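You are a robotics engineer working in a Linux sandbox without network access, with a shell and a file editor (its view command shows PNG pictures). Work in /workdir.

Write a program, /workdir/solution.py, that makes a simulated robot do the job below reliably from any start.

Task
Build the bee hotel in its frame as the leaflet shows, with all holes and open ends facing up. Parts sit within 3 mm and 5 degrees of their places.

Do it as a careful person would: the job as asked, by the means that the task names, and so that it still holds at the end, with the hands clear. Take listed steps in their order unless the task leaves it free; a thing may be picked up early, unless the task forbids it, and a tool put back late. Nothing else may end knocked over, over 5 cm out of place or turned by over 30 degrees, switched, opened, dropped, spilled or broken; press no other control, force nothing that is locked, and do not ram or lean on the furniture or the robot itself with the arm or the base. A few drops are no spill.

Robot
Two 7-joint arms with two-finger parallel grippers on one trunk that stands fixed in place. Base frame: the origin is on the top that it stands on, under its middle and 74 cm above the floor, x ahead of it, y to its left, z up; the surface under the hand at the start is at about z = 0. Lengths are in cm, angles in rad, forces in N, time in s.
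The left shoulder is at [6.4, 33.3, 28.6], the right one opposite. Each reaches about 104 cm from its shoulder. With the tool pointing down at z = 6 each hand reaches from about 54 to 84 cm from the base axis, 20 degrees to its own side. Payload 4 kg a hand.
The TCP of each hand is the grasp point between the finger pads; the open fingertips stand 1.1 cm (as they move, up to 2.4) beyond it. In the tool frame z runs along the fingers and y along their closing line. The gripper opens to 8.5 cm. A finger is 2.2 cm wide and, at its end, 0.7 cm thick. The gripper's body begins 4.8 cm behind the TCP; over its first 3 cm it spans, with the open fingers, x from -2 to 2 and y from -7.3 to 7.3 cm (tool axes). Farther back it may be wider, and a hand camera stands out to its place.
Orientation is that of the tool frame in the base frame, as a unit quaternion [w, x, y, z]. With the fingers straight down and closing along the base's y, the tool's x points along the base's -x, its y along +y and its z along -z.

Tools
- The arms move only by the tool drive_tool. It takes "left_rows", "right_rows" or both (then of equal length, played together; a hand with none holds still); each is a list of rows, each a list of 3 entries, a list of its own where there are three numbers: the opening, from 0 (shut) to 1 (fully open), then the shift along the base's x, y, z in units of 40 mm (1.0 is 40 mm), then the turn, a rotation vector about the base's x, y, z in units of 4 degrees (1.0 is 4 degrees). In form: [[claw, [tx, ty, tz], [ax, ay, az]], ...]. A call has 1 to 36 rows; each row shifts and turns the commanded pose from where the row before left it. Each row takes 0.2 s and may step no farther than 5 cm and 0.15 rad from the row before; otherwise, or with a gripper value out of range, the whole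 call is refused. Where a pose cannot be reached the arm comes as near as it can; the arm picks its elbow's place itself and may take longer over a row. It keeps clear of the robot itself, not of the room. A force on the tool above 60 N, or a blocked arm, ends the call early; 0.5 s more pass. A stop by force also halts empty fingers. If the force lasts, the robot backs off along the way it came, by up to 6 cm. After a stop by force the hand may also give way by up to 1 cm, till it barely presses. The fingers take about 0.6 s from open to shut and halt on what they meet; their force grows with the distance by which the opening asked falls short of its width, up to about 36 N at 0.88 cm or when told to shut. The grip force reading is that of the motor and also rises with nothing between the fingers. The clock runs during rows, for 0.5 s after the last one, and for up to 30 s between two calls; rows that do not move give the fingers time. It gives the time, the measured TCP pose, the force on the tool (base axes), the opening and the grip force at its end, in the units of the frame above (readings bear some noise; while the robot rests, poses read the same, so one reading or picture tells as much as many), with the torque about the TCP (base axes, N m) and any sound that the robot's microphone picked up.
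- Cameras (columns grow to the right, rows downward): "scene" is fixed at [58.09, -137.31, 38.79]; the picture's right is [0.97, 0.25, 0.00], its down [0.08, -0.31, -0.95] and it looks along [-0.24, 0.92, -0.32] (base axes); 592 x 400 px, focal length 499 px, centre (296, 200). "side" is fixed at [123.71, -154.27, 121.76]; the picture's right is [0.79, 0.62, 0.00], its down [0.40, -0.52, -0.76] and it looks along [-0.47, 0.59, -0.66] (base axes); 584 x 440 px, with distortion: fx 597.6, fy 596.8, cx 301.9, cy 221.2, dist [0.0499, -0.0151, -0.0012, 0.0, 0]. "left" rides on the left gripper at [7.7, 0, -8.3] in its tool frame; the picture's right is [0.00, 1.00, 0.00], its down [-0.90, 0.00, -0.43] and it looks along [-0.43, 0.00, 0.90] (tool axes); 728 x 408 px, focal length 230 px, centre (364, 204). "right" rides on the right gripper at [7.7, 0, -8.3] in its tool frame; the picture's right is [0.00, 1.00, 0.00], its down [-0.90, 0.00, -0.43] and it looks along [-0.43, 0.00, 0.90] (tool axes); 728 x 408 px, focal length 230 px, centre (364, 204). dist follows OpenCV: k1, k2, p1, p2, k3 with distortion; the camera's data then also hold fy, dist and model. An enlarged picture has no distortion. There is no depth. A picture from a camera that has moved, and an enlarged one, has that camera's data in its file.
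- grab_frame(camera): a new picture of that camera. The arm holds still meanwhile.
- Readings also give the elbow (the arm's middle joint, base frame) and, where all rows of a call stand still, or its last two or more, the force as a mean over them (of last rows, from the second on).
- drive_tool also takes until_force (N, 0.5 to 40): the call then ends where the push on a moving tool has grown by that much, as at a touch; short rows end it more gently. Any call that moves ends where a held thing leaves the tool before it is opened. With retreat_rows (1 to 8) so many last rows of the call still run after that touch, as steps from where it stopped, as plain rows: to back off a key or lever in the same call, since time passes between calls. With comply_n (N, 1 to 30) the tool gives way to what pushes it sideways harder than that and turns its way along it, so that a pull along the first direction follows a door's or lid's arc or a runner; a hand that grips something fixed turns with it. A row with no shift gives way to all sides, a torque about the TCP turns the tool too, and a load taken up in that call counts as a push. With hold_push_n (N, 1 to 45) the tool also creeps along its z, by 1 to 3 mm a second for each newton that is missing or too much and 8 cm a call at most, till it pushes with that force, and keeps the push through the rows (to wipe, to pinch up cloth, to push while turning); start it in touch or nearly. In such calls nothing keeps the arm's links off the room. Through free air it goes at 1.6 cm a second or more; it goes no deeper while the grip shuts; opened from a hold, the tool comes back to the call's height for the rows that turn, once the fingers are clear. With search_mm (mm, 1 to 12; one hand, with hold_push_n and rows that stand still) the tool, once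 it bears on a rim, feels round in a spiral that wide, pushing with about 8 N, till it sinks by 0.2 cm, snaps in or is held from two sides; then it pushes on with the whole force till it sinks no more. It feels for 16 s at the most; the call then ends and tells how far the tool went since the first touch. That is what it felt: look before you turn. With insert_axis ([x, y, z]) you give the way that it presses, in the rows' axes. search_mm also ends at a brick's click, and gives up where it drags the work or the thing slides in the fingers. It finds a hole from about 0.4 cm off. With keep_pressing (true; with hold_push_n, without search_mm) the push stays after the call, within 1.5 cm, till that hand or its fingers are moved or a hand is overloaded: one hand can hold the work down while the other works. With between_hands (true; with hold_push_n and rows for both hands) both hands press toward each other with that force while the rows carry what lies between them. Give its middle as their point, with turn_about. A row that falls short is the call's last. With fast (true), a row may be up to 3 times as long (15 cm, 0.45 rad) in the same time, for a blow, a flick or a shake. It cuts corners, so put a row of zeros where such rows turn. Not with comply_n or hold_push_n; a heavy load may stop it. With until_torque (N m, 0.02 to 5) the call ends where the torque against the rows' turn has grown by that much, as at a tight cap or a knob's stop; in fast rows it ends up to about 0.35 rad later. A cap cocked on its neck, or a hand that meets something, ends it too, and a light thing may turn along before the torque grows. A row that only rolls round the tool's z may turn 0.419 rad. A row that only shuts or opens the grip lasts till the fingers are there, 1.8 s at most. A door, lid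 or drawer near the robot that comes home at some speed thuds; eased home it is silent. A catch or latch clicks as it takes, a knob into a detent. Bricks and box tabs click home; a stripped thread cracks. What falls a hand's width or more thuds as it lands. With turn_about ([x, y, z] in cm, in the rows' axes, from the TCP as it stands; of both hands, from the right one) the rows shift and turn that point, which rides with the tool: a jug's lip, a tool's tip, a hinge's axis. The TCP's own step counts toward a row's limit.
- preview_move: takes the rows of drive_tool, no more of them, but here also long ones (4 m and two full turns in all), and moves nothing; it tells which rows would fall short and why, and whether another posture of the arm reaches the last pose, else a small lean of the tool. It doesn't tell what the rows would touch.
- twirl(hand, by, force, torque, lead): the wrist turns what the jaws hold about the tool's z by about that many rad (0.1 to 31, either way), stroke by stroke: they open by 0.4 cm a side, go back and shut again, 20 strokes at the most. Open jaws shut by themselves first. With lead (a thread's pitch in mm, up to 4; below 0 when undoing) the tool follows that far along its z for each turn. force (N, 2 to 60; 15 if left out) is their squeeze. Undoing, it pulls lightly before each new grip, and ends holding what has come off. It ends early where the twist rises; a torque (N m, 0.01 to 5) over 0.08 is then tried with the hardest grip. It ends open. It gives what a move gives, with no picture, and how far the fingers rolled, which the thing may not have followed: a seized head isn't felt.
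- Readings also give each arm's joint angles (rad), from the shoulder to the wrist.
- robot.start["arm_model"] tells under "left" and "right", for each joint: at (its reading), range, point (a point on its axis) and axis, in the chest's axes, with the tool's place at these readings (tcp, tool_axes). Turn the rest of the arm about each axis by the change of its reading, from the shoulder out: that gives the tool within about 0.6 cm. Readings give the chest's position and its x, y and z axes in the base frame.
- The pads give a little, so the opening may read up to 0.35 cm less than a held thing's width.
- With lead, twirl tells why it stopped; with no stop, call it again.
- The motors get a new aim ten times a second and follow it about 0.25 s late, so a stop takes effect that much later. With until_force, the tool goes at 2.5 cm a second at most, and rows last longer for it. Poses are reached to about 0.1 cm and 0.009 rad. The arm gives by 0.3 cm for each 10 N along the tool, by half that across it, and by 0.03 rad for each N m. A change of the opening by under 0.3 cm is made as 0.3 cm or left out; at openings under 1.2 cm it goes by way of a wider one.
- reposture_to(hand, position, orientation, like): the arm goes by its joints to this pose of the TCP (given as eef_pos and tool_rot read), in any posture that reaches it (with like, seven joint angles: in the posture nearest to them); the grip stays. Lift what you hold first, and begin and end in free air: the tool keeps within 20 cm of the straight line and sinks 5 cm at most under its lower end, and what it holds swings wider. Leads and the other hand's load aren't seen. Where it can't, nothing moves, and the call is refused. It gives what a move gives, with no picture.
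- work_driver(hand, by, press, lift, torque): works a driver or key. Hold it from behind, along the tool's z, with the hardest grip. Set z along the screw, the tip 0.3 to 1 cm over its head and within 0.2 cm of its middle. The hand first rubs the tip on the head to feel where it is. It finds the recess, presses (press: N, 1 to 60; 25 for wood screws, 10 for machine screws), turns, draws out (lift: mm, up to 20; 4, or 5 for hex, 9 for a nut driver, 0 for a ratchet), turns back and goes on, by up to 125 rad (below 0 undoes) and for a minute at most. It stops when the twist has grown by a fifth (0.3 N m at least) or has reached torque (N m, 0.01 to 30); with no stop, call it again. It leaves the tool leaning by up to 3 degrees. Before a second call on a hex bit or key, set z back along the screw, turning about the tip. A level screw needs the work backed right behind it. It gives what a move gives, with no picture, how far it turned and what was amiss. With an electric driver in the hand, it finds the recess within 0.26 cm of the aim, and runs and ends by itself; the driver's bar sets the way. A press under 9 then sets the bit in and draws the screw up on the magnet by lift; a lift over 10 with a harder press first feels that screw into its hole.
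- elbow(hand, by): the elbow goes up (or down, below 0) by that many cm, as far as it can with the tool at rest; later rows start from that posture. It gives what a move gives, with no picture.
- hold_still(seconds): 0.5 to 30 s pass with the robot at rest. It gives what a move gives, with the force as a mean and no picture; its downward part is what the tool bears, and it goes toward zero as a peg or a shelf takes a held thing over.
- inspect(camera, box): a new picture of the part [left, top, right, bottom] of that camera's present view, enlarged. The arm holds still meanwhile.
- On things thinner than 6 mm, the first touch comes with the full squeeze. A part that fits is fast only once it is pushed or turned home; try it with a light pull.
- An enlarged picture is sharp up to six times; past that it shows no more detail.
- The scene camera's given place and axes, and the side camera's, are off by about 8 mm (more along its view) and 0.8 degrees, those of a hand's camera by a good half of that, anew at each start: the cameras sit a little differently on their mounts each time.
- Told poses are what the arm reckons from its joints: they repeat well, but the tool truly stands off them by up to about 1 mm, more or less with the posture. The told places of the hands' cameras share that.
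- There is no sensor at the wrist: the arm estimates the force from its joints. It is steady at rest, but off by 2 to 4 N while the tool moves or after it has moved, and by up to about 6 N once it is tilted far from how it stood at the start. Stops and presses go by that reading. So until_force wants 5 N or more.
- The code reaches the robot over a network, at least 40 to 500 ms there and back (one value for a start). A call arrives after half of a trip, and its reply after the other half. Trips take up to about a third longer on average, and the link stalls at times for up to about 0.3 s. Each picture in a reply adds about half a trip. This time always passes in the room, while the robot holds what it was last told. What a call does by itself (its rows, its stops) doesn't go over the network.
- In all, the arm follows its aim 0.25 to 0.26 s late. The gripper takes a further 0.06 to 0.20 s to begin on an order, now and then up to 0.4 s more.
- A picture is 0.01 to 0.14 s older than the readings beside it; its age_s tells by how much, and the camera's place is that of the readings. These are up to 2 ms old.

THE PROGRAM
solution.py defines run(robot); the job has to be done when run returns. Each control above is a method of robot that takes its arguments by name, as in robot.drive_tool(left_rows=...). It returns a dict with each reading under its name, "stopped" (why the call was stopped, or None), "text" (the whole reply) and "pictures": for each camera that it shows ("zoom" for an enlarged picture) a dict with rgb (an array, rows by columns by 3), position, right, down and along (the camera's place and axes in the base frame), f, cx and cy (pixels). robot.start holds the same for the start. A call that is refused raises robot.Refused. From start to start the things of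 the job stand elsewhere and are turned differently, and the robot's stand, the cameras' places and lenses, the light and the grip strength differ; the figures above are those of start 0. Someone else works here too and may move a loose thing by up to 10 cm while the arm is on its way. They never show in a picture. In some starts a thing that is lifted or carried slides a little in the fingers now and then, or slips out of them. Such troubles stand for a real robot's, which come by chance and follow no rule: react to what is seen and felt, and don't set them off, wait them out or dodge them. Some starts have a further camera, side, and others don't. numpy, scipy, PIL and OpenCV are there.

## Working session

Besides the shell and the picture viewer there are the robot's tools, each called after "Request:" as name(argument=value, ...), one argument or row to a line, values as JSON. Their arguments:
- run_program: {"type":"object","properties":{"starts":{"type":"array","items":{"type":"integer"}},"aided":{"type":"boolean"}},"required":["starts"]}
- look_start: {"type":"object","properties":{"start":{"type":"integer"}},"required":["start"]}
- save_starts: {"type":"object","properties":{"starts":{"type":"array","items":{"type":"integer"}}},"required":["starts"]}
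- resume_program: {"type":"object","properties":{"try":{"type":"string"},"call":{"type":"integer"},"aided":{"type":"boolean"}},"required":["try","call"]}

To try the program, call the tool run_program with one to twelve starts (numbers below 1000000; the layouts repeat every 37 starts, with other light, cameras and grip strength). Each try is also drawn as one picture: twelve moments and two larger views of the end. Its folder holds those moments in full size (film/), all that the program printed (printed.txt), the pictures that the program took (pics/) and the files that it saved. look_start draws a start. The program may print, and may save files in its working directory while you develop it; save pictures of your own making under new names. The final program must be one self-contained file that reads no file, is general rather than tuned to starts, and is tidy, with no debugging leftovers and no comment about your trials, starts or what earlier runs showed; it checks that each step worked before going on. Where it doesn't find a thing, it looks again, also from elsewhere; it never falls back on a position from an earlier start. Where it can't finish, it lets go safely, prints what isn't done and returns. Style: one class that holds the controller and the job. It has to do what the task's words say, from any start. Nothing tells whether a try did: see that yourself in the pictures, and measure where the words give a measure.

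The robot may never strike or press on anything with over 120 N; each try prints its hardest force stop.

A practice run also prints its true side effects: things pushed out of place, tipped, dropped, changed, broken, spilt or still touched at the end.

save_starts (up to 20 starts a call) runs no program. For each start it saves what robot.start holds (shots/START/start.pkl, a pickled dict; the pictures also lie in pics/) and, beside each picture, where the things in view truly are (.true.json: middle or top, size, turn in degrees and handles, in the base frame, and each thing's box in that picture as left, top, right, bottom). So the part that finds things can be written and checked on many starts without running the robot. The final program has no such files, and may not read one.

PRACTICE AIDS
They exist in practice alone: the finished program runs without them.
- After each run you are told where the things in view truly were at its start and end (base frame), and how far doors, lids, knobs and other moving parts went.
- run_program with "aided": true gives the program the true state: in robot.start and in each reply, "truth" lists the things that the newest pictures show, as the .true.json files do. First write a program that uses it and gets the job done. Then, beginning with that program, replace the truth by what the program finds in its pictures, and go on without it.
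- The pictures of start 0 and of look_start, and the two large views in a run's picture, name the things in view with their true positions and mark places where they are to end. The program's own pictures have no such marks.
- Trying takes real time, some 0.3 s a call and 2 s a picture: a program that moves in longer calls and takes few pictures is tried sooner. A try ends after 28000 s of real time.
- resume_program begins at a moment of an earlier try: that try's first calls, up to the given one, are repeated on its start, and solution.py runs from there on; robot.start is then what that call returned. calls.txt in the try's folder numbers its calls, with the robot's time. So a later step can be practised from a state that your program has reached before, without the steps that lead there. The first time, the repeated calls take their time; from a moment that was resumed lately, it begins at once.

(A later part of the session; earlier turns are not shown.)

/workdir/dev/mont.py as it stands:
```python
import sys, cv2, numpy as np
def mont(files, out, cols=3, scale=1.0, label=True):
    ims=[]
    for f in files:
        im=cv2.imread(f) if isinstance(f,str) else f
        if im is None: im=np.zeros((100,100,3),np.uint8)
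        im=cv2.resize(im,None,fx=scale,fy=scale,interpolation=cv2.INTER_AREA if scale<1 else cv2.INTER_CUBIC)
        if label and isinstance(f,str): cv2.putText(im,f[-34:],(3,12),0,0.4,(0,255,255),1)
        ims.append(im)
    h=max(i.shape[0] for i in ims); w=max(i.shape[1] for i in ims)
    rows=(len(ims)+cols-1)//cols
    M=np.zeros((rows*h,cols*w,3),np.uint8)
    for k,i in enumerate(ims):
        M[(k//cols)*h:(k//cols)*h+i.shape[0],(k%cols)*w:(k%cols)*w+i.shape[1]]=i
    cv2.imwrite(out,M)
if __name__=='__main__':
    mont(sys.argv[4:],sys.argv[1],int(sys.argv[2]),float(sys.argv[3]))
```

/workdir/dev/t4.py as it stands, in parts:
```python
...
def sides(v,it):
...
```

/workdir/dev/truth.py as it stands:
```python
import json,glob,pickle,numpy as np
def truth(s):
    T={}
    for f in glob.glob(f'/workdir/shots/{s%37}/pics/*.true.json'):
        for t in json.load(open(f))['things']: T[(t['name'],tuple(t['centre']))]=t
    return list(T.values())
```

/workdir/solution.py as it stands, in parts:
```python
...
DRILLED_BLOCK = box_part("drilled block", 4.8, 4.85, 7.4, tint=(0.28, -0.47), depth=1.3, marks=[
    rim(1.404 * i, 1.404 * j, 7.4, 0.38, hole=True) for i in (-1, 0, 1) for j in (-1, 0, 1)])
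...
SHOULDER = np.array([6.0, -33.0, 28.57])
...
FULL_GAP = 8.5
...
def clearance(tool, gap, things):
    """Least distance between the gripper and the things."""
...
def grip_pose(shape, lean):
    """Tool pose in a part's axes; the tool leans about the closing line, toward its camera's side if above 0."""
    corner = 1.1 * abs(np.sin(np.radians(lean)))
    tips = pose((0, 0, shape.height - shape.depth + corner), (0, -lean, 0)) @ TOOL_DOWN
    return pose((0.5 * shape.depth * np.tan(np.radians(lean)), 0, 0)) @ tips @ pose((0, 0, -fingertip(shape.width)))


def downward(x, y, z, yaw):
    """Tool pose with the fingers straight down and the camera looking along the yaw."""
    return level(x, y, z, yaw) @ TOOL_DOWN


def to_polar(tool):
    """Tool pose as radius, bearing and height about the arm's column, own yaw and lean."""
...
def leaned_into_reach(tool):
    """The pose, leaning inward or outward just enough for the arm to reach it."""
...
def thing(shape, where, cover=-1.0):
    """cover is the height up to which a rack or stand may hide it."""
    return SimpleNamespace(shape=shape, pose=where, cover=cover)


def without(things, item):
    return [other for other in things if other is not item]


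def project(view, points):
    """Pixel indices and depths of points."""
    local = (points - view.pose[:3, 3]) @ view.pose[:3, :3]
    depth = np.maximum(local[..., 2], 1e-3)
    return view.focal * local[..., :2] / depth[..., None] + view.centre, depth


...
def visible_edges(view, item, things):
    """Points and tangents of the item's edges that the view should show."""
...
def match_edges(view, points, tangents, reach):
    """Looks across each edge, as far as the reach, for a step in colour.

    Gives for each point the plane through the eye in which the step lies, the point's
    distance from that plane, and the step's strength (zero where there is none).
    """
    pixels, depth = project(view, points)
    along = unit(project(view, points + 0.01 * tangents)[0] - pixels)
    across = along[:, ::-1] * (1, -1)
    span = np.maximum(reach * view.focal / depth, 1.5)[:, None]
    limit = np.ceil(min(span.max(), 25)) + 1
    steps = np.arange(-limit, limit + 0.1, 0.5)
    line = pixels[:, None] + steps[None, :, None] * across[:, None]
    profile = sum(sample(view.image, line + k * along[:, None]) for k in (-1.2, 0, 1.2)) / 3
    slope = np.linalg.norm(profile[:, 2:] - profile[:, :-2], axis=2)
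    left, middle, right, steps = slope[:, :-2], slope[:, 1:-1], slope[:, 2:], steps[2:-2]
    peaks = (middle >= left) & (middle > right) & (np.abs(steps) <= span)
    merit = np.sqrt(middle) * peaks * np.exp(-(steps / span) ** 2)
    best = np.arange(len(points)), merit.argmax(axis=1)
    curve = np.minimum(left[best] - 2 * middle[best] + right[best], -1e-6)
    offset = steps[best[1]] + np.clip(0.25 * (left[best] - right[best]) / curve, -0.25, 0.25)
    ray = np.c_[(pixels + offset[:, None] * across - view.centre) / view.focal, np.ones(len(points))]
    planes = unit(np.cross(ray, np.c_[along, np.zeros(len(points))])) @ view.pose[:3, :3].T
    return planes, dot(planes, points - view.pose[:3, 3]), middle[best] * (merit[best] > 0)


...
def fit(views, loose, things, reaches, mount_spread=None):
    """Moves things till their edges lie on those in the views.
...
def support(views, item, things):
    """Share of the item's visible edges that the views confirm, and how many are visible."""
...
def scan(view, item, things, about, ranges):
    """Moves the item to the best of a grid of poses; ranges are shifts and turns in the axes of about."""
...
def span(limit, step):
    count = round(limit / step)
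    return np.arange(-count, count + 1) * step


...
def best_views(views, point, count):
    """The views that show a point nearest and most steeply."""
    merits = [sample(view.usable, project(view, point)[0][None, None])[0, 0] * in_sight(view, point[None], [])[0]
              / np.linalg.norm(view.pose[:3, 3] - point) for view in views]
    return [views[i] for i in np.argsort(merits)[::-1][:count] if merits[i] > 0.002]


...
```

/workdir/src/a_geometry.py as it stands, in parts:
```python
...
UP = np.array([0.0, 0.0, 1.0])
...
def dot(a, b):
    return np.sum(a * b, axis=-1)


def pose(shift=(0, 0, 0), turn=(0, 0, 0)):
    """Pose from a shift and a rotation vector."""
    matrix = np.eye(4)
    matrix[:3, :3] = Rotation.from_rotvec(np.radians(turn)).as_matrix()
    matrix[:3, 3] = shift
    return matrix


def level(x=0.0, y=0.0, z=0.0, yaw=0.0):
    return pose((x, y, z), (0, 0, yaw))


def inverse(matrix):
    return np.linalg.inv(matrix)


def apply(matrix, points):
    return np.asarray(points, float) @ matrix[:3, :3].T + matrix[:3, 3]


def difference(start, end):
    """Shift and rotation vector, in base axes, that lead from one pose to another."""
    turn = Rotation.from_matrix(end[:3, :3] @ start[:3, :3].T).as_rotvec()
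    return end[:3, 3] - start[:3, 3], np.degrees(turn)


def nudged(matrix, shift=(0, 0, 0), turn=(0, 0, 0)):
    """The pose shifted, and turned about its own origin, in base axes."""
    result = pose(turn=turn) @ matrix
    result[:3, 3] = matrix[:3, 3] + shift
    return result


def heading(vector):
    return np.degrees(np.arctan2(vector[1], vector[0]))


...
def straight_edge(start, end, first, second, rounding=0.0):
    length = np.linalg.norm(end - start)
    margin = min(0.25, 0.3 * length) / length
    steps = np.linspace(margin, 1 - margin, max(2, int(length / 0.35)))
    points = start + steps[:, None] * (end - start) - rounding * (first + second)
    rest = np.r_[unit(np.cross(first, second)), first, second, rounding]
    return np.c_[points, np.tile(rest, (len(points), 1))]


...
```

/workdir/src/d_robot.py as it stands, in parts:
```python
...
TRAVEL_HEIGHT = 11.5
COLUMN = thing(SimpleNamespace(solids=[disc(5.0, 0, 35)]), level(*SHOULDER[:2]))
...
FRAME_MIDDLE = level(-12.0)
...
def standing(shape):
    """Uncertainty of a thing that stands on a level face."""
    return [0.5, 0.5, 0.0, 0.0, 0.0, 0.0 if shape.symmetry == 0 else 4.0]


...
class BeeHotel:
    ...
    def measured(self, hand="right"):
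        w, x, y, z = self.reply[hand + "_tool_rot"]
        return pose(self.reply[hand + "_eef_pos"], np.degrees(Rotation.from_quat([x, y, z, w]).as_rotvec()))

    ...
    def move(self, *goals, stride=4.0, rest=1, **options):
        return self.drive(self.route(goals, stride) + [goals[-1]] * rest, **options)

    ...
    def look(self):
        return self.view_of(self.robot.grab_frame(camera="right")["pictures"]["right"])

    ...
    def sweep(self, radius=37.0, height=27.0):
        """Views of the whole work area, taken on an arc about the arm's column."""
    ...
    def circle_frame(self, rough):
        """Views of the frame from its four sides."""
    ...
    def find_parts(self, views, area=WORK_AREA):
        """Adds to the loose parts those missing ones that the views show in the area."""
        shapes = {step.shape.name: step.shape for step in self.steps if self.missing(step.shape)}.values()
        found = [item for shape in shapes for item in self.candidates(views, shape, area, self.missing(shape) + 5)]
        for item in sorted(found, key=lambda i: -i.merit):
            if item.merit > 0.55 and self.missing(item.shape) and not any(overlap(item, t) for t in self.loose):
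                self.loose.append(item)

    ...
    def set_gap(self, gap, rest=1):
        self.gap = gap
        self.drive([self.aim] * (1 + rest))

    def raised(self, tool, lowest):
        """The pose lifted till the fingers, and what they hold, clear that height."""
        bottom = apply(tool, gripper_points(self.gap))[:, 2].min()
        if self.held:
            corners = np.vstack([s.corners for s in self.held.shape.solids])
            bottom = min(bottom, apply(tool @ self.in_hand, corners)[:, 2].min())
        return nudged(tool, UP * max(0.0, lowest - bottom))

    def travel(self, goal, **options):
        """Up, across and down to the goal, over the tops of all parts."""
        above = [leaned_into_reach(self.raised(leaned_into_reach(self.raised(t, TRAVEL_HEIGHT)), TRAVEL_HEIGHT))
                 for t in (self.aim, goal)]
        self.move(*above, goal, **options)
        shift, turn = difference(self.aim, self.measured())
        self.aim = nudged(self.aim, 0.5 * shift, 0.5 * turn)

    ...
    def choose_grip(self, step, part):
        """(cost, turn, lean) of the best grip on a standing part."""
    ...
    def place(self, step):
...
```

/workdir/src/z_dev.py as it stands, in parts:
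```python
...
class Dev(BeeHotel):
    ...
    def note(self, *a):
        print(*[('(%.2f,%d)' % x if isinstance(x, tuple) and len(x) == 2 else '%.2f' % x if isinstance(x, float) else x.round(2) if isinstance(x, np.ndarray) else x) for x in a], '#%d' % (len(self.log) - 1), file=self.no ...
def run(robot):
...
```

```bash
cd /workdir; cat src/d_robot.py src/z_dev.py
```

```text
# ---------------------------------------------------------------- the job

TRAVEL_HEIGHT = 11.5
COLUMN = thing(SimpleNamespace(solids=[disc(5.0, 0, 35)]), level(*SHOULDER[:2]))
WORK_AREA = ((-4.0, -96.0), (70.0, 14.0))
FRAME_MIDDLE = level(-12.0)
MOUNT_SPREAD = [0.5, 0.5, 0.5, 0.6, 0.6, 0.6]


def standing(shape):
    """Uncertainty of a thing that stands on a level face."""
    return [0.5, 0.5, 0.0, 0.0, 0.0, 0.0 if shape.symmetry == 0 else 4.0]


def overlap(item, other):
    """Whether two things would take up the same room."""
    cores = [(a, b, apply(inverse(b.pose) @ a.pose, a.shape.skin)) for a, b in ((item, other), (other, item))]
    return any(inside(b.shape.solids, points).any() for _, b, points in cores)


class BeeHotel:
    """Drives the right arm, keeps track of the parts and builds them in one by one."""

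    def __init__(self, robot):
        self.robot = robot
        self.reply = robot.start
        self.aim = self.measured()
        self.gap = FULL_GAP
        self.camera_in_tool = inverse(self.aim) @ self.told_pose(robot.start["pictures"]["right"])
        self.mount = np.eye(4)
        self.frame = None
        self.steps = leaflet()
        self.loose, self.built = [], []
        self.held = None

    # ------------------------------------------------------------ moving

    def measured(self, hand="right"):
        w, x, y, z = self.reply[hand + "_tool_rot"]
        return pose(self.reply[hand + "_eef_pos"], np.degrees(Rotation.from_quat([x, y, z, w]).as_rotvec()))

    def drive(self, path, **options):
        """Plays the poses as rows; tells whether they ran to their end."""
        rows = []
        for goal in path:
            shift, turn = difference(self.aim, goal)
            rows.append([min(1.0, self.gap / FULL_GAP), (shift / 4).tolist(), (turn / 4).tolist()])
            self.aim = goal
        for first in range(0, len(rows), 36):
            self.reply = self.robot.drive_tool(right_rows=rows[first:first + 36], **options)
            if self.reply["stopped"]:
                self.aim = self.measured()
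                return False
        return True

    def route(self, goals, stride=4.0):
        """Poses that lead through the goals on arcs about the arm's column."""
        path, last = [], self.aim
        for goal in goals:
            start, end = to_polar(last), to_polar(goal)
            fine = [leaned_into_reach(from_polar(start + s * (end - start))) for s in np.linspace(0, 1, 13)[1:-1]]
            fine = [last, *fine, goal]
            moves = [difference(a, b) for a, b in zip(fine, fine[1:])]
            cost = np.r_[0, np.cumsum([max(np.linalg.norm(s) / stride, np.linalg.norm(t) / 7.5, 1e-6)
                                       for s, t in moves])]
            for spent in np.linspace(0, cost[-1], int(cost[-1]) + 2)[1:]:
                i = min(np.searchsorted(cost, spent), len(moves)) - 1
                share = (spent - cost[i]) / (cost[i + 1] - cost[i])
                path.append(nudged(fine[i], share * moves[i][0], share * moves[i][1]))
            last = goal
        return path

    def move(self, *goals, stride=4.0, rest=1, **options):
        return self.drive(self.route(goals, stride) + [goals[-1]] * rest, **options)

    def park_left_arm(self):
        start = self.measured("left")[:3, 3]
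        raised = np.r_[start[:2], 40.0]
        rows = []
        for shift in (raised - start, (42.0, 33.0, 40.0) - raised):
            count = int(np.linalg.norm(shift) / 4) + 1
            rows += [[1.0, (shift / count / 4).tolist(), [0.0, 0.0, 0.0]]] * count
        self.reply = self.robot.drive_tool(left_rows=rows)

    # ------------------------------------------------------------ looking

    @staticmethod
    def told_pose(picture):
        axes = np.column_stack([picture["right"], picture["down"], picture["along"]])
        return pose(picture["position"], np.degrees(Rotation.from_matrix(axes).as_rotvec()))

    def look(self):
        return self.view_of(self.robot.grab_frame(camera="right")["pictures"]["right"])

    def view_of(self, picture):
        told = self.told_pose(picture)
        tool = told @ inverse(self.camera_in_tool)
        view = SimpleNamespace(
            image=cv2.GaussianBlur(picture["rgb"].astype(np.float32), (0, 0), 0.7),
            focal=picture["f"], centre=np.array([picture["cx"], picture["cy"]]) - 0.5,
            pose=told @ self.mount, tool=tool,
            gripper=thing(SimpleNamespace(solids=gripper_solids(self.reply["right_finger_gap"])), tool))
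        rows, columns = np.indices(view.image.shape[:2])[:, 2::4, 2::4]
        rays = unit(np.dstack([columns - view.centre[0], rows - view.centre[1], np.full(rows.shape, view.focal)]))
        points = apply(view.pose, 25 * rays.reshape(-1, 3))
        free = cv2.erode(in_sight(view, points, []).reshape(rows.shape).astype(np.float32), np.ones((5, 5)))
        steepness = np.clip((-rays @ view.pose[2, :3] - 0.5) / 0.35, 0, 1).astype(np.float32)
        view.usable = cv2.resize(free * steepness, view.image.shape[1::-1])
        return view

    def sweep(self, radius=37.0, height=27.0):
        """Views of the whole work area, taken on an arc about the arm's column."""
        views = []
        bearings = np.arange(-66.0, 70.0, 19.0)
        if to_polar(self.aim)[1] > 0:
            bearings = bearings[::-1]
        self.move(leaned_into_reach(nudged(self.aim, UP * max(0.0, height - self.aim[2, 3]))), rest=0)
        for bearing in bearings:
            self.move(from_polar([radius, bearing, height, 90.0, 0.0, 0.0]))
            views.append(self.look())
        return views

    def things(self):
        return [self.frame, *self.built, *self.loose]

    def calibrate(self, views, items, reaches):
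        """Fits the things and the camera's mount to the views together."""
        loose = [(item, standing(item.shape)) for item in items]
        self.mount = self.mount @ fit(views, loose, items, reaches, MOUNT_SPREAD)

    def spot_frame(self, views):
        """The frame's rough pose, or None."""
        (corner, far), cell = np.array(WORK_AREA), 0.25
        size = tuple(int(n) for n in (far - corner) / cell)
        plan = cv2.GaussianBlur(plan_of_edges(views, WALL_TOP, corner, size, cell), (0, 0), 0.8)
        points, tangents = level_edges(FRAME, WALL_TOP)
        for x, y, yaw in best_matches(plan, corner, cell, points - FRAME_MIDDLE[:3, 3], tangents, range(0, 360, 3)):
            return level(x, y, 0, yaw) @ inverse(FRAME_MIDDLE)
        return None

    def circle_frame(self, rough):
        """Views of the frame from its four sides."""
        views = []
        tools = [rough @ FRAME_MIDDLE @ level(yaw=side) @ downward(-4.0, 0, 21.0, 0) for side in range(0, 360, 90)]
        for tool in sorted(tools, key=lambda t: to_polar(t)[3]):
            self.move(leaned_into_reach(tool))
            views.append(self.look())
        return views

    def measure_frame(self, rough, close, wide):
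        """Calibrates the camera's mount on the frame; tells whether the views then agree."""
        middles = []
        for view in close:
            seen = thing(FRAME, rough)
            scan(view, seen, [], rough @ FRAME_MIDDLE, [span(2.0, 0.2), span(2.0, 0.2), span(1.2, 0.6), 0, 0, span(2, 2)])
            fit([view], [(seen, [1, 1, 1, 0.3, 0.3, 3])], [], (0.4, 0.3, 0.2))
            middles.append((seen.pose @ FRAME_MIDDLE)[:3, 3])
        middle = np.mean(middles, axis=0) * (1, 1, 0)
        shift = pose(np.mean([(middle - m) @ view.pose[:3, :3] for m, view in zip(middles, close)], axis=0))
        self.frame = thing(FRAME, level(*middle, heading(seen.pose[:, 0])) @ inverse(FRAME_MIDDLE))
        self.mount = self.mount @ shift
        for view in close + wide:
            view.pose = view.pose @ shift
        self.calibrate(close + wide, [self.frame], (0.4, 0.3, 0.2, 0.15, 0.1))
        return min(support([view], self.frame, [])[0] for view in close) > 0.7

    def candidates(self, views, shape, area, count):
        """Up to count standing parts of that shape that the views may show in the area."""
        corner, cell = np.array(area[0]), 0.15
        size = tuple(int(n) for n in (area[1] - corner) / cell)
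        plan = plan_of_edges(views, shape.seat + shape.top, corner, size, cell)
        points, tangents = level_edges(shape, shape.top)
        yaws = np.arange(0, 180, 24 / np.linalg.norm(points[:, :2], axis=1).max()) if shape.symmetry else [0]
        fixed, found = [self.frame, *self.built], []
        for x, y, yaw in islice(best_matches(plan, corner, cell, points, tangents, yaws), 80):
            near = best_views(views, np.array([x, y, shape.seat + shape.top]), 4)
            items = [thing(shape, level(x, y, shape.seat, yaw + turn), shape.cover) for turn in range(0, max(shape.symmetry, 1), 180)]
            off_tint = np.linalg.norm(tint(near, items[0], fixed) - shape.tint)
            if off_tint > 0.3 or any(overlap(items[0], other) for other in fixed):
                continue
            for item in items:
                fit(near, [(item, standing(shape))], fixed, (0.3, 0.2, 0.12))
                item.merit = support(near, item, fixed)[0] - 0.8 * max(0.0, off_tint - 0.08)
            found.append(max(items, key=lambda i: i.merit))
            if len(found) == count:
                break
        return found

    def missing(self, shape):
        """How many parts of that shape are neither built in nor known to stand somewhere."""
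        return sum(step.shape is shape for step in self.steps) - sum(t.shape is shape for t in self.built + self.loose)

    def find_parts(self, views, area=WORK_AREA):
        """Adds to the loose parts those missing ones that the views show in the area."""
        shapes = {step.shape.name: step.shape for step in self.steps if self.missing(step.shape)}.values()
        found = [item for shape in shapes for item in self.candidates(views, shape, area, self.missing(shape) + 5)]
        for item in sorted(found, key=lambda i: -i.merit):
            if item.merit > 0.55 and self.missing(item.shape) and not any(overlap(item, t) for t in self.loose):
                self.loose.append(item)

    def survey(self):
        """Finds the frame and the parts, and calibrates the camera on them."""
        for radius in (37.0, 44.0, 32.0):
            wide = self.sweep(radius)
            rough = self.spot_frame(wide)
            if rough is None:
                continue
            close = self.circle_frame(rough)
            if self.measure_frame(rough, close, wide):
                self.find_parts(close + wide)
                self.calibrate(close + wide, self.things(), (0.2, 0.15, 0.1))
                return
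            self.mount = np.eye(4)
        raise RuntimeError("the frame was not found")

    # ------------------------------------------------------------ picking

    def set_gap(self, gap, rest=1):
        self.gap = gap
        self.drive([self.aim] * (1 + rest))

    def raised(self, tool, lowest):
        """The pose lifted till the fingers, and what they hold, clear that height."""
        bottom = apply(tool, gripper_points(self.gap))[:, 2].min()
        if self.held:
            corners = np.vstack([s.corners for s in self.held.shape.solids])
            bottom = min(bottom, apply(tool @ self.in_hand, corners)[:, 2].min())
        return nudged(tool, UP * max(0.0, lowest - bottom))

    def travel(self, goal, **options):
        """Up, across and down to the goal, over the tops of all parts."""
        above = [leaned_into_reach(self.raised(leaned_into_reach(self.raised(t, TRAVEL_HEIGHT)), TRAVEL_HEIGHT))
                 for t in (self.aim, goal)]
        self.move(*above, goal, **options)
        shift, turn = difference(self.aim, self.measured())
        self.aim = nudged(self.aim, 0.5 * shift, 0.5 * turn)

    def lower(self, distance, stride, force):
        """Feels its way straight down; gives how much of the distance is left."""
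        floor, left = self.measured()[2, 3] - distance, distance
        while not self.move(nudged(self.aim, -UP * left), stride=stride, rest=0, until_force=force):
            before, left = left, self.measured()[2, 3] - floor
            if before - left < 0.15 or left < 0.1:
                return left
        return 0.0

    @staticmethod
    def awkwardness(tool, gap, things):
        """Cost of a tool pose: infinite where the arm can't take it or the gripper has no room."""
        own_yaw = to_polar(tool)[3]
        if not (wrist_in_reach(tool) and 25 < own_yaw < 335):
            return np.inf
        room = clearance(tool, gap, things)
        return np.inf if room < 0.03 else 1 / min(room, 1.2) + ((own_yaw - 180) / 150) ** 4

    def placings(self, step, grip):
        """(cost, turn) of the best way round in which a part in that grip can be set in its place."""
        shape = step.shape
        turns = range(0, 360, shape.symmetry or 15)
        return min((self.awkwardness(self.frame.pose @ step.place @ level(yaw=turn) @ grip, shape.width + 0.4,
                                     [self.frame, *self.built]), turn) for turn in turns)

    def choose_grip(self, step, part):
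        """(cost, turn, lean) of the best grip on a standing part."""
        shape, best = part.shape, (np.inf, 0, 0)
        others = [COLUMN] + without(self.things(), part)
        for lean in sorted(range(-15, 43, 3), key=abs):
            if 0.25 * abs(lean) > best[0]:
                break
            for turn in range(0, 360, min(shape.symmetry, 180) or 15):
                grip = level(yaw=turn) @ grip_pose(shape, lean)
                cost = 0.25 * abs(lean) + self.awkwardness(part.pose @ grip, shape.width + 1.2, others)
                if cost < best[0]:
                    best = min(best, (cost + self.placings(step, grip if shape.symmetry == 360 else grip_pose(shape, lean))[0], turn, lean))
        return best

    def pick(self, step):
        shape = step.shape
        (cost, turn, lean), part = min(((self.choose_grip(step, p), p) for p in self.loose if p.shape is shape), key=lambda c: c[0])
        grip = grip_pose(shape, lean)
        if shape.symmetry == 360:
            grip = level(yaw=turn) @ grip
        else:
            part.pose = part.pose @ level(yaw=turn)
        self.gap = min(FULL_GAP, shape.width + 4.0)
        self.travel(leaned_into_reach(self.raised(part.pose @ grip, TRAVEL_HEIGHT)))
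        view = self.look()
        before = part.pose
        fit([view], [(part, standing(shape))], self.things(), (0.4, 0.3, 0.2, 0.12))
        self.note("pick", shape.name, cost, turn, lean, "seen", part.pose[:3, 3], np.r_[difference(before, part.pose)], support([view], part, self.things()))
        goal = part.pose @ grip
        self.gap = shape.width + 1.2
        self.move(self.raised(goal, part.pose[2, 3] + shape.height + 0.8))
        self.move(goal, stride=0.6, until_force=12)
        self.set_gap(0.0)
        self.loose = without(self.loose, part)
        self.held, self.in_hand, part.cover = part, inverse(self.measured()) @ part.pose, -1.0
        self.gripped = self.in_hand
        self.note('    gap', self.reply['right_finger_gap'])
        self.move(nudged(self.aim, UP * 3.5), stride=1.0, rest=0)

    # ------------------------------------------------------------ placing

    def track_frame(self, view):
        """Follows the frame, with all that is built into it, as it shifts between its cleats."""
        before = self.frame.pose
        self.frame.pose = level(*before[:2, 3], 0, heading(before[:, 0]))
        things = [*self.built, self.held] if self.held else self.built
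        fit([view], [(self.frame, [0.2, 0.2, 0.05, 0.1, 0.1, 0.5])], things, (0.35, 0.2, 0.12, 0.08))
        for part in self.built:
            part.pose = self.frame.pose @ inverse(before) @ part.pose
        self.note("    frame", self.frame.pose[:3, 3], heading(self.frame.pose[:, 0]), support([view], self.frame, things))

    def sight(self, step):
        """Looks at the held part and at the frame; gives the part's place."""
        view = self.look()
        part = self.held
        part.pose = view.tool @ self.in_hand
        things = [self.frame, *self.built, part]
        fit([view], [(part, [0.3, 0.1, 0.3, 0.5, 3.0, 0.5])], things, (0.3, 0.2, 0.12, 0.08))
        self.in_hand = inverse(view.tool) @ part.pose
        self.note("    in hand", np.r_[difference(self.gripped, self.in_hand)], support([view], part, things))
        self.track_frame(view)
        if step.shape is THICK_CANE or step.shape is THIN_CANE:
            plate = next(t for t in self.built if t.shape is CANE_PLATE)
            fit([view], [(plate, [0.1, 0.1, 0.03, 0.1, 0.1, 0.5])], things, (0.2, 0.12, 0.08))
            return plate.pose @ level(-PLATE_X, 0, -LEDGE_TOP) @ step.place
        return self.frame.pose @ step.place

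    def align(self, goal):
        """Corrects the aim till the readings put the held part's foot at the goal, well within its slack."""
        shape = self.held.shape
        corners = shape.solids[0].corners
        foot = corners[corners[:, 2] == 0] * (shape.symmetry > 0)
        for attempt in range(10):
            now = self.measured() @ self.in_hand
            miss = apply(inverse(goal) @ now, foot) - foot
            if np.max(np.abs(miss) / (*shape.slack, 0.3)) < 0.45 + 0.05 * attempt:
                break
            shift, turn = difference(now, goal)
            gain = 1.0 if np.linalg.norm(shift) > 0.15 else 0.7
            self.move(nudged(now, gain * shift, gain * turn) @ inverse(now) @ self.aim, stride=1.0)
        self.note("    aligned", attempt, np.r_[difference(np.eye(4), inverse(goal) @ self.measured() @ self.in_hand)])

    def place(self, step):
        shape = step.shape
        turn = level(yaw=self.placings(step, inverse(self.in_hand))[1])
        depth = step.entry - step.place[2, 3]

        def tool_at(place, height):
            return nudged(place @ turn @ inverse(self.in_hand), UP * height)

        def height_over(place):
            return (self.measured() @ self.in_hand)[2, 3] - place[2, 3]

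        aside = level(0.6 * (shape is ROOF))
        self.travel(self.raised(tool_at(self.frame.pose @ step.place @ aside, 0), TRAVEL_HEIGHT), stride=3.0)
        place = self.sight(step)
        self.move(self.raised(tool_at(place @ aside, 0), TRAVEL_HEIGHT), tool_at(place @ aside, depth + 0.4), stride=1.0, until_force=10)
        for attempt in range(5):
            place = self.sight(step)
            self.align(nudged(place @ turn, UP * (depth + 0.3)))
            left = self.lower(height_over(place) - depth + 0.9, 0.15, 8)
            self.note("  entry", attempt, left, np.r_[difference(np.eye(4), inverse(place @ turn) @ self.measured() @ self.in_hand)] - [0, 0, depth, 0, 0, 0])
            if left < 0.3:
                break
            self.move(nudged(self.aim, UP * (depth + 0.4 - height_over(place))), stride=0.5)
        else:
            raise RuntimeError("no entry")
        self.sight(step)
        left = self.lower(height_over(place) - 0.3, 0.45, 15)
        self.move(nudged(self.aim, -UP * 0.7), stride=0.12, rest=0, until_force=8)
        self.note("  seated", left, np.r_[difference(np.eye(4), inverse(place @ turn) @ self.measured() @ self.in_hand)])
        self.set_gap(shape.width + 0.5)
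        part, self.held = self.held, None
        part.pose = place @ turn
        self.built.append(part)
        self.move(self.raised(self.aim, TRAVEL_HEIGHT), stride=1.5)
        view = self.look()
        self.track_frame(view)
        fit([view], [(part, [0.2, 0.2, 0.1, 0.5, 0.5, 1.0 * (shape.symmetry > 0)])], self.things(), (0.3, 0.2, 0.12, 0.08))
        self.note("  check", np.r_[difference(np.eye(4), inverse(self.frame.pose @ step.place @ turn) @ part.pose)], support([view], part, self.things()))


import pickle, time
np.set_printoptions(precision=3, suppress=True, linewidth=200)
VERBOSE = 0
class Dev(BeeHotel):
    def __init__(self, robot):
        self.log = []; self.trace = []; self.notes = open('notes.txt', 'w'); self.tag = ''
        super().__init__(robot)
    def view_of(self, picture):
        v = super().view_of(picture)
        ok, jpg = cv2.imencode('.png', picture['rgb'])
        self.log.append(dict(tag=self.tag, pic={k: w for k, w in picture.items() if k != 'rgb'}, png=jpg, gap=self.reply['right_finger_gap'], mount=self.mount.copy(), cit=self.camera_in_tool,
                             frame=None if self.frame is None else self.frame.pose.copy(), loose=[(t.shape.name, t.pose.copy()) for t in self.loose], built=[(t.shape.name, t.pose.copy()) for t in self.built], held=self.held and (self.held.shape.name, self.in_hand.copy())))
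        return v
    def drive(self, path, **options):
        ok = super().drive(path, **options); r = self.reply
        s, t = difference(path[-1], self.measured())
        self.trace.append((self.tag, len(path), options, r['t'], r['right_eef_pos'], s, t, r['right_force'], r['right_finger_gap'], r['right_joint angles'], r['stopped']))
        if VERBOSE and self.tag != 'survey': print('   drive', len(path), options or '', 't', r['t'], 'at', r['right_eef_pos'], 'err', s, t.round(2), 'F', r['right_force'], 'gap', r['right_finger_gap'], 'J7', r['right_joint angles'][6], r['stopped'] or '')
        return ok
    def save(self):
        pickle.dump(self.log, open('log.pkl', 'wb')); pickle.dump(self.trace, open('trace.pkl', 'wb')); self.notes.close()
    def note(self, *a):
        print(*[('(%.2f,%d)' % x if isinstance(x, tuple) and len(x) == 2 else '%.2f' % x if isinstance(x, float) else x.round(2) if isinstance(x, np.ndarray) else x) for x in a], '#%d' % (len(self.log) - 1), file=self.notes)
def run(robot):
    h = Dev(robot)
    try:
        h.park_left_arm(); h.tag = 'survey'; h.survey(); print(len(h.loose), h.frame.pose[:3, 3], heading(h.frame.pose[:, 0]))
        for i, step in enumerate(h.steps):
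            h.tag = 'pick%d' % i; h.pick(step); h.tag = 'place%d' % i; h.place(step)
    finally:
        h.save()
```

View /workdir/start0/pics/000_side.png

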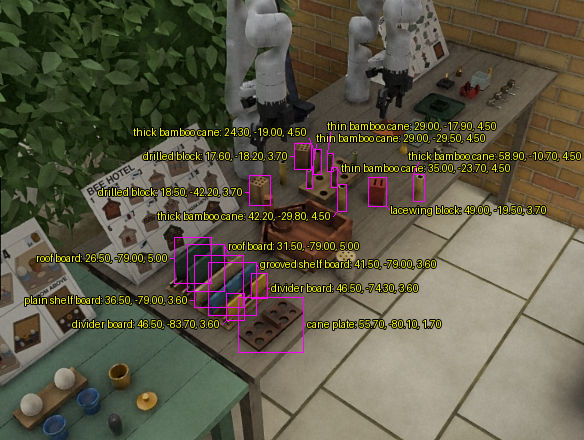

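```bash
cd /workdir; ls runs runs/014* | head -50; cat dev/off.py dev/sv.py; sed -n 1,60p runs/014*/notes.txt
```

```text
runs:
002_start1
003_start0
004_start0
005_start0
006_start0
007_start0
008_start0
009_start0
010_start0
011_start11
011_start14
011_start15
011_start16
011_start2
011_start3
011_start4
011_start7
012_start0
013_start0
014_start0

runs/014_start0:
calls.txt
film
film.png
log.pkl
notes.txt
pics
printed.txt
solution.py
trace.pkl
import sys, glob, pickle, time, importlib, cv2, numpy as np
sys.path.insert(0,'/workdir'); sys.path.insert(0,'/workdir/dev')
from solution import *
import solution as S
from mont import mont
from truth import truth
np.set_printoptions(precision=3,suppress=True,linewidth=200)
SHAPES={s.name:s for s in vars(S).values() if isinstance(s,SimpleNamespace) and hasattr(s,'edges')}
def logs(run):
    d=glob.glob(f'/workdir/runs/{run}'+('' if '_' in run else '_*'))[0]
    return pickle.load(open(d+'/log.pkl','rb')), int(d.split('start')[1].split('_')[0])
def hotel(e):
    h=BeeHotel.__new__(BeeHotel); h.camera_in_tool=e['cit']; h.mount=e['mount']; h.steps=leaflet(); h.cast=e.get('cast',np.zeros(2)); h.reply={'right_finger_gap':e['gap']}
    h.frame=None if e['frame'] is None else thing(FRAME,e['frame'].copy())
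    h.loose=[thing(SHAPES[n],p.copy()) for n,p in e['loose']]; h.built=[thing(SHAPES[n],p.copy()) for n,p in e['built']]
    return h
def view(e,mount=None):
    h=hotel(e)
    if mount is not None: h.mount=mount
    rgb=cv2.imdecode(e['png'],1); v=h.view_of(dict(e['pic'],rgb=rgb)); v.rgb=rgb; v.tag=e['tag']; return v
def draw(v,items,things=None,k=1.5,box=None):
    im=cv2.resize(v.rgb[:,:,::-1],None,fx=k,fy=k,interpolation=cv2.INTER_CUBIC)
    for it in items:
        p,t=visible_edges(v,it,things or items)
        if not len(p): continue
        _,miss,st=match_edges(v,p,t,0.15); u,d=project(v,p)
        for q,m,s,dd in zip(u,miss,st,d):
            good=s>6 and abs(m)<0.04+0.6*dd/v.focal
            cv2.circle(im,tuple(np.round(((q+0.5)*k-0.5)*8).astype(int)),7,(255,255,0) if good else (255,0,255),-1,cv2.LINE_AA,3)
    if box is not None: im=im[int(box[1]*k):int(box[3]*k),int(box[0]*k):int(box[2]*k)]
    cv2.putText(im,v.tag,(3,14),0,0.5,(0,255,255),1)
    return im
def short(T):
    return np.r_[T[:3,3],np.degrees(Rotation.from_matrix(T[:3,:3]).as_rotvec())]
"""sv.py RUN k box|- idx...  (draws the state logged with the NEXT view, i.e. after the fits)"""
from off import *
L,s=logs(sys.argv[1]); k=float(sys.argv[2]); box=None if sys.argv[3]=='-' else eval(sys.argv[3]); ims=[]
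if len(sys.argv)==4: print([(i,e['tag']) for i,e in enumerate(L)])
for a in sys.argv[4:]:
    raw=a.endswith('r'); i=int(a.rstrip('r')); e=L[i]; v=view(e); h=hotel(e); T=[t for t in h.things() if t]
    if e.get('held'):
        n=L[min(i+1,len(L)-1)].get('held') or e['held']
        T.append(thing(SHAPES[e['held'][0]],v.tool@(n[1] if n[0]==e['held'][0] else e['held'][1])))
    v.tag='%d %s'%(i,v.tag); ims.append(draw(v,[] if raw else T,T,k,box))
if ims: mont(ims,'/workdir/dev/m1.png',max(1,int(1900/ims[0].shape[1])))
pick grooved shelf 1.71 0 0 seen [ 41.53 -79.12   0.6 ] [-0.03  0.03  0.    0.    0.    0.09] (0.98,128) #12
    gap 0.99 #12
    in hand [-0.02  0.02 -0.04  0.05  0.06  0.18] (0.97,59) #13
    frame [ 53.08 -49.04   0.03] -0.04 (0.89,874) #13
    in hand [-0.02  0.02 -0.04  0.03  0.05  0.25] (0.96,60) #14
    frame [ 53.08 -49.07   0.02] -0.05 (0.89,800) #14
    aligned 3 [ 0.06  0.01  0.02 -0.04  0.02 -0.14] #14
  entry 0 0.00 [ 0.05 -0.04 -0.94 -0.04  0.02 -0.14] #14
    in hand [-0.02  0.02 -0.04  0.02  0.02  0.28] (0.95,60) #15
    frame [ 53.08 -49.05   0.03] -0.07 (0.90,785) #15
  seated 0.00 [ 0.01 -0.02  0.01 -0.04 -0.01 -0.18] #15
    frame [ 53.07 -49.07   0.04] -0.06 (0.89,883) #16
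  check [-0.01 -0.03 -0.03  0.08  0.1  -0.04] (0.97,128) #16
pick plain shelf 5.47 0 0 seen [ 36.51 -79.08   0.6 ] [-0.03  0.07 -0.    0.   -0.   -0.01] (1.00,102) #17
    gap 0.99 #17
    in hand [ 0.06  0.01 -0.15  0.01  0.74 -0.29] (0.92,52) #18
    frame [ 53.12 -49.08   0.03] -0.05 (0.93,771) #18
    in hand [ 0.07  0.01 -0.16  0.02  0.85 -0.39] (0.89,53) #19
    frame [ 53.12 -49.09   0.04] -0.05 (0.94,747) #19
    aligned 2 [ 0.05  0.02 -0.04  0.21 -0.24 -0.08] #19
  entry 0 0.00 [ 0.    0.05 -0.94  0.21 -0.24 -0.08] #19
    in hand [ 0.09  0.02 -0.12  0.04  1.07 -0.51] (0.94,52) #20
    frame [ 53.09 -49.1    0.05] -0.06 (0.94,742) #20
  seated 0.00 [-0.03 -0.01  0.04  0.1   0.54 -0.05] #20
    frame [ 53.13 -49.07   0.03] -0.04 (0.95,844) #21
  check [ 0.05 -0.02 -0.01 -0.01  0.03 -0.04] (1.00,102) #21
pick divider 1.67 0 0 seen [ 46.52 -83.74   0.6 ] [-0.07  0.16  0.    0.   -0.    0.15] (0.98,56) #22
    gap 0.81 #22
    in hand [ 0.03  0.01 -0.05 -0.09  0.51 -0.11] (1.00,54) #23
    frame [ 53.06 -49.07   0.01] -0.05 (0.97,337) #23
    in hand [ 0.05  0.   -0.07  0.01  0.57 -0.21] (1.00,53) #24
    frame [ 53.06 -49.05   0.01] -0.09 (0.99,286) #24
    aligned 3 [ 0.03  0.02 -0.   -0.19 -0.01  0.08] #24
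  entry 0 0.00 [ 0.03  0.02 -0.91 -0.19 -0.01  0.08] #24
    in hand [ 0.04  0.   -0.08  0.03 -0.29 -0.23] (0.98,51) #25
    frame [ 53.05 -49.03   0.01] -0.07 (0.99,279) #25
  seated 0.00 [-0.    0.03  0.12 -0.21 -0.87  0.1 ] #25
    frame [ 53.08 -49.09   0.01] -0.17 (0.99,284) #26
  check [-0.03  0.05 -0.03  0.    0.   -0.21] (0.97,38) #26
pick divider 1.67 0 0 seen [ 46.51 -74.38   0.6 ] [-0.08  0.08  0.    0.   -0.   -0.2 ] (1.00,56) #27
    gap 0.81 #27
    in hand [-0.04 -0.02  0.07 -0.13  0.28 -0.02] (0.96,53) #28
    frame [ 53.07 -49.11   0.03] -0.11 (0.95,327) #28
    in hand [-0.03 -0.02  0.06 -0.08  0.19 -0.05] (0.96,53) #29
    frame [ 53.06 -49.07   0.03] -0.10 (0.99,282) #29
    aligned 3 [-0.06 -0.01 -0.04 -0.21  0.3   0.12] #29
  entry 0 0.00 [-0.06 -0.01 -0.87 -0.21  0.3   0.12] #29
    in hand [-0.08 -0.01  0.07 -0.2  -0.04 -0.04] (0.96,51) #30
    frame [ 53.06 -49.11   0.04] -0.17 (0.99,275) #30
  seated 0.00 [-0.04 -0.02 -0.11 -0.1  -0.05  0.11] #30
    frame [ 53.07 -49.1    0.04] -0.15 (0.99,278) #31
  check [-0.08 -0.03 -0.02  0.   -0.07 -0.41] (1.00,36) #31
pick drilled block 8.58 180 9 seen [ 17.61 -18.21  -0.  ] [ 0.02 -0.    0.   -0.   -0.   -0.19] (0.93,197) #32
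    gap 4.84 #32
    in hand [ 0.02 -0.06 -0.09 -0.37  0.38  0.21] (0.91,183) #33
    frame [ 53.1  -49.04  -0.  ] -0.15 (0.95,372) #33
    in hand [ 0.03 -0.09 -0.1  -0.14  0.43  0.26] (0.91,187) #34
    frame [ 53.1  -49.07   0.01] -0.13 (0.95,340) #34
    aligned 1 [ 0.    0.    0.08 -0.22  0.05 -0.18] #34
  entry 0 0.00 [-0.04 -0.06 -0.92 -0.22  0.05 -0.18] #34
```

```bash
cd /workdir; cp -r src dev/src_014; python3 - <<'E'
import re
s=open('src/d_robot.py').read()

s=s.replace('''        self.held = None

    # ------------------------------------------------------------ moving''','''        self.held, self.in_hand = None, None
        self.missed_at = {}

    # ------------------------------------------------------------ moving''')

s=s.replace('''            if self.reply["stopped"]:
                self.aim = self.measured()
                return False
        return True
''','''            if self.reply["stopped"]:
                self.aim = self.measured()
            self.check_hold()
            if self.reply["stopped"]:
                return False
        return True

    def check_hold(self):
        """Raises LookupError if the fingers have lost their part."""
        if self.held and self.reply["right_finger_gap"] < 0.6 * self.held.shape.width:
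            name, self.held = self.held.shape.name, None
            self.missed_at[name] = self.aim[:3, 3]
            raise LookupError(f"the {name} slipped out of the fingers")
''')

s=s.replace('''    def view_of(self, picture):''','''    def look_closely(self, view, points):
        """An enlarged view of the points, from where the last view was taken."""
        pixels = project(view, points)[0]
        box = np.clip([pixels.min(axis=0) - 12, pixels.max(axis=0) + 12], 0, view.image.shape[1::-1])
        reply = self.robot.inspect(camera="right", box=[int(n) for n in box.ravel()])
        return self.view_of(reply["pictures"]["zoom"])

    def view_of(self, picture):''')

s=s.replace('''    def circle_frame(self, rough):
        """Views of the frame from its four sides."""
        views = []
        tools = [rough @ FRAME_MIDDLE @ level(yaw=side) @ downward(-4.0, 0, 21.0, 0) for side in range(0, 360, 90)]
        for tool in sorted(tools, key=lambda t: to_polar(t)[3]):
            self.move(leaned_into_reach(tool))
            views.append(self.look())
        return views
''','''    def circle(self, middle):
        """Views of a spot from its four sides."""
        views = []
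        tools = [middle @ level(yaw=side) @ downward(-4.0, 0, 21.0, 0) for side in range(0, 360, 90)]
        for tool in sorted(tools, key=lambda t: to_polar(t)[3]):
            self.travel(leaned_into_reach(tool))
            views.append(self.look())
        return views
''').replace('self.circle_frame(rough)','self.circle(rough @ FRAME_MIDDLE)')

s=s.replace('''        raise RuntimeError("the frame was not found")
''','''        raise RuntimeError("the frame was not found")

    def review(self, view):
        """Forgets the loose parts that the view should show but doesn't, and looks for them in it."""
        for part in self.loose:
            if np.linalg.norm(part.pose[:2, 3] - view.tool[:2, 3]) < 22 and best_views([view], part.pose[:3, 3], 1):
                seen = thing(part.shape, part.pose, part.cover)
                others = without(self.things(), part)
                fit([view], [(seen, standing(part.shape))], others, (0.3, 0.15))
                share, count = support([view], seen, others)
                if share < 0.5 and count > 30:
                    self.note("  gone", part.shape.name, part.pose[:3, 3], (share, count))
                    self.forget(part)
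        self.find_parts([view], around(view.tool[:3, 3], 16))

    def forget(self, part):
        self.loose = without(self.loose, part)
        self.missed_at[part.shape.name] = part.pose[:3, 3]

    def search(self, shape):
        """Looks for a part of that shape where one was last missed, then all over the work area."""
        spot = self.missed_at.pop(shape.name, None)
        for radius in (None, 37.0, 44.0, 32.0):
            if any(part.shape is shape for part in self.loose):
                return
            if radius:
                self.find_parts(self.sweep(radius))
            elif spot is not None:
                self.find_parts(self.circle(level(*spot[:2], 0, heading(spot - SHOULDER) + 45)), around(spot, 20))
            self.note("  search", shape.name, radius, [p.pose[:3, 3].round(1) for p in self.loose if p.shape is shape])
        if not any(part.shape is shape for part in self.loose):
            raise RuntimeError(f"no {shape.name} was found")
''')

s=s.replace('''def overlap(item, other):''','''def around(spot, reach):
    return spot[:2] - reach, spot[:2] + reach


def overlap(item, other):''')

i=s.index('    def pick(self, step):'); j=s.index('    # ------------------------------------------------------------ placing')
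s=s[:i]+'''    def best_pick(self, step):
        """The loose part that is easiest to take for the step, and the tool's pose in its axes."""
        shape = step.shape
        choices = [(self.choose_grip(step, part), part) for part in self.loose if part.shape is shape]
        (cost, turn, lean), part = min(choices, key=lambda choice: choice[0])
        self.note("pick", shape.name, cost, turn, lean, part.pose[:3, 3])
        if cost == np.inf:
            raise RuntimeError(f"there is no room to grip the {shape.name}")
        if shape.symmetry == 360:
            return part, level(yaw=turn) @ grip_pose(shape, lean)
        if shape.symmetry == 0:
            part.pose = part.pose @ level(yaw=turn)
            turn = 0
        return part, level(yaw=turn) @ grip_pose(shape, lean)

    def confirm(self, view, part):
        """Fits a standing part to the view; tells whether it is there."""
        before = part.pose
        fit([view], [(part, standing(part.shape))], self.things(), (0.4, 0.3, 0.2, 0.12))
        self.note("  seen", np.r_[difference(before, part.pose)][[0, 1, 5]], support([view], part, self.things()))
        return support([view], part, self.things())[0] > 0.7

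    def gauge(self, block, tool):
        """Measures from straight above which side of the nearly square block is the longer one."""
        for _ in range(3):
            tool = self.raised(leaned_into_reach(tool), TRAVEL_HEIGHT)
            tool = nudged(tool, (block.pose - tool @ self.camera_in_tool @ self.mount)[:3, 3] * (1, 1, 0))
        self.travel(leaned_into_reach(tool))
        view = self.look()
        if not self.confirm(view, block):
            return
        view = self.look_closely(view, apply(block.pose, block.shape.solids[0].corners[4:]))
        fit([view], [(block, [0.1, 0.1, 0.2, 0, 0, 1])], [], (0.12, 0.08))
        points, tangents = visible_edges(view, block, [])
        planes, miss, _ = match_edges(view, points, tangents, 0.1)
        local = apply(inverse(block.pose), points)
        beyond = -miss * np.sign(dot(planes @ block.pose[:2, :2].T if 0 else planes, (points - block.pose[:3, 3]) * (1, 1, 0)))
        sizes = [sum(np.median(beyond[side * local[:, axis] > 2.3]) for side in (-1, 1)) for axis in (0, 1)]
        sizes = np.add(sizes, (block.shape.length, block.shape.width))
        self.note("  gauge", sizes * 10, block.pose[:3, 3], heading(block.pose[:, 0]))
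        block.pose = level(*block.pose[:2, 3], 0, heading(block.pose[:, 0]) + 90 * (sizes[0] > sizes[1]))
        block.gauged = True

    def pick(self, step):
        """Takes up a part for the step; tells whether the fingers hold one."""
        shape = step.shape
        self.search(shape)
        part, grip = self.best_pick(step)
        self.gap = min(FULL_GAP, shape.width + 4.0)
        if shape is DRILLED_BLOCK and not hasattr(part, "gauged"):
            self.gauge(part, part.pose @ grip)
            part, grip = self.best_pick(step)
        self.travel(leaned_into_reach(self.raised(part.pose @ grip, TRAVEL_HEIGHT)))
        view = self.look()
        if not self.confirm(view, part):
            self.forget(part)
        self.review(view)
        others = [COLUMN] + without(self.things(), part)
        if len(others) > len(self.things()) or clearance(part.pose @ grip, shape.width + 1.2, others) < 0:
            return False
        goal = part.pose @ grip
        self.gap = shape.width + 1.2
        self.move(self.raised(goal, part.pose[2, 3] + shape.height + 0.8))
        self.move(goal, stride=0.6, until_force=12)
        if not self.confirm(self.look(), part) or np.linalg.norm(difference(self.measured(), part.pose @ grip)[0]) > 0.4:
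            self.move(self.raised(self.aim, TRAVEL_HEIGHT), stride=1.5)
            return False
        self.set_gap(0.0)
        self.note('    gap', self.reply['right_finger_gap'])
        if abs(self.reply["right_finger_gap"] - shape.width) > 0.3:
            self.set_gap(shape.width + 1.2)
            self.move(self.raised(self.aim, TRAVEL_HEIGHT), stride=1.5)
            return False
        self.loose = without(self.loose, part)
        self.held, self.in_hand, part.cover = part, inverse(self.measured()) @ part.pose, -1.0
        self.gripped = self.in_hand
        self.move(nudged(self.aim, UP * 3.5), stride=1.0, rest=0)
        return True

'''+s[j:]
s=s.replace("dot(planes @ block.pose[:2, :2].T if 0 else planes,","dot(planes,")

s=s.replace('''        part.pose = view.tool @ self.in_hand
        things = [self.frame, *self.built, part]
        fit([view], [(part, [0.3, 0.1, 0.3, 0.5, 3.0, 0.5])], things, (0.3, 0.2, 0.12, 0.08))
        self.in_hand = inverse(view.tool) @ part.pose
''','''        self.check_hold()
        things = [self.frame, *self.built]
        kept, slid = (thing(part.shape, view.tool @ self.in_hand) for _ in range(2))
        scan(view, slid, things, view.tool, [span(1.5, 0.15), 0, span(1.5, 0.25), 0, span(16, 2), 0])
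        for guess in (kept, slid):
            fit([view], [(guess, [0.3, 0.1, 0.3, 0.5, 3.0, 0.5])], things, (0.3, 0.2, 0.12, 0.08))
        part.pose = (slid if support([view], slid, things)[0] > support([view], kept, things)[0] + 0.03 else kept).pose
        if np.abs(kept.pose - slid.pose).max() > 0.1:
            self.note("    slid?", support([view], kept, things), support([view], slid, things), np.r_[difference(self.gripped, inverse(view.tool) @ slid.pose)])
        things.append(part)
        self.in_hand = inverse(view.tool) @ part.pose
''')
s=s.replace("        part.pose = place @ turn\n","        part.pose = place\n").replace("inverse(self.frame.pose @ step.place @ turn) @ part.pose","inverse(self.frame.pose @ step.place) @ part.pose")
s+='''
    def carry_out(self, step):
        for _ in range(6):
            try:
                if self.pick(step):
                    return self.place(step)
            except LookupError as loss:
                self.note("LOST", repr(loss), self.reply["stopped"], self.aim[:3, 3])
                print(loss, self.aim[:3, 3].round(1), self.reply["t"], self.reply["stopped"])
        raise RuntimeError(f"the {step.shape.name} could not be set in its place")
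'''
open('src/d_robot.py','w').write(s)

s=open('src/a_geometry.py').read()
s=s.replace("max(2, int(length / 0.35))","max(4 if length > 0.7 else 2, int(length / 0.35))")
open('src/a_geometry.py','w').write(s)

s=open('src/z_dev.py').read()
s=s.replace("h.tag = 'pick%d' % i; h.pick(step); h.tag = 'place%d' % i; h.place(step)","""h.tag = 'step%d' % i; h.note('== step', i, 't', robot_time(h))
            try:
                h.carry_out(step)
            except RuntimeError as e:
                print('step', i, e); h.note('FAILED', repr(e))
                if h.held or i in (0, 1, 7): break
                step.shape = SimpleNamespace(name='none'); h.steps = [s for s in h.steps if s is not step]""")
s=s.replace("def run(robot):","def robot_time(h): return h.reply['t']\ndef run(robot):")
s=s.replace("        return ok\n","        if r['stopped'] and not options: self.note('STOP', r['stopped'])\n        return ok\n")
open('src/z_dev.py','w').write(s)
E
sed -n '/def choose_grip/,/return best/p' src/d_robot.py; cat src/[a-dz]_*.py > solution.py; python3 -c "import solution"; grep -n "inspect" runs/*/solution.py | head -3
```

```text
    def choose_grip(self, step, part):
        """(cost, turn, lean) of the best grip on a standing part."""
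        shape, best = part.shape, (np.inf, 0, 0)
        others = [COLUMN] + without(self.things(), part)
        for lean in sorted(range(-15, 43, 3), key=abs):
            if 0.25 * abs(lean) > best[0]:
                break
            for turn in range(0, 360, min(shape.symmetry, 180) or 15):
                grip = level(yaw=turn) @ grip_pose(shape, lean)
                cost = 0.25 * abs(lean) + self.awkwardness(part.pose @ grip, shape.width + 1.2, others)
                if cost < best[0]:
                    best = min(best, (cost + self.placings(step, grip if shape.symmetry == 360 else grip_pose(shape, lean))[0], turn, lean))
        return best
runs/003_start0/solution.py:4:        r=robot.inspect(camera="scene",box=box)
runs/003_start0/solution.py:7:    r=robot.inspect(camera="right",box=[300,60,500,260])
runs/003_start0/solution.py:9:    r=robot.inspect(camera="right",box=[100,40,320,260])
```

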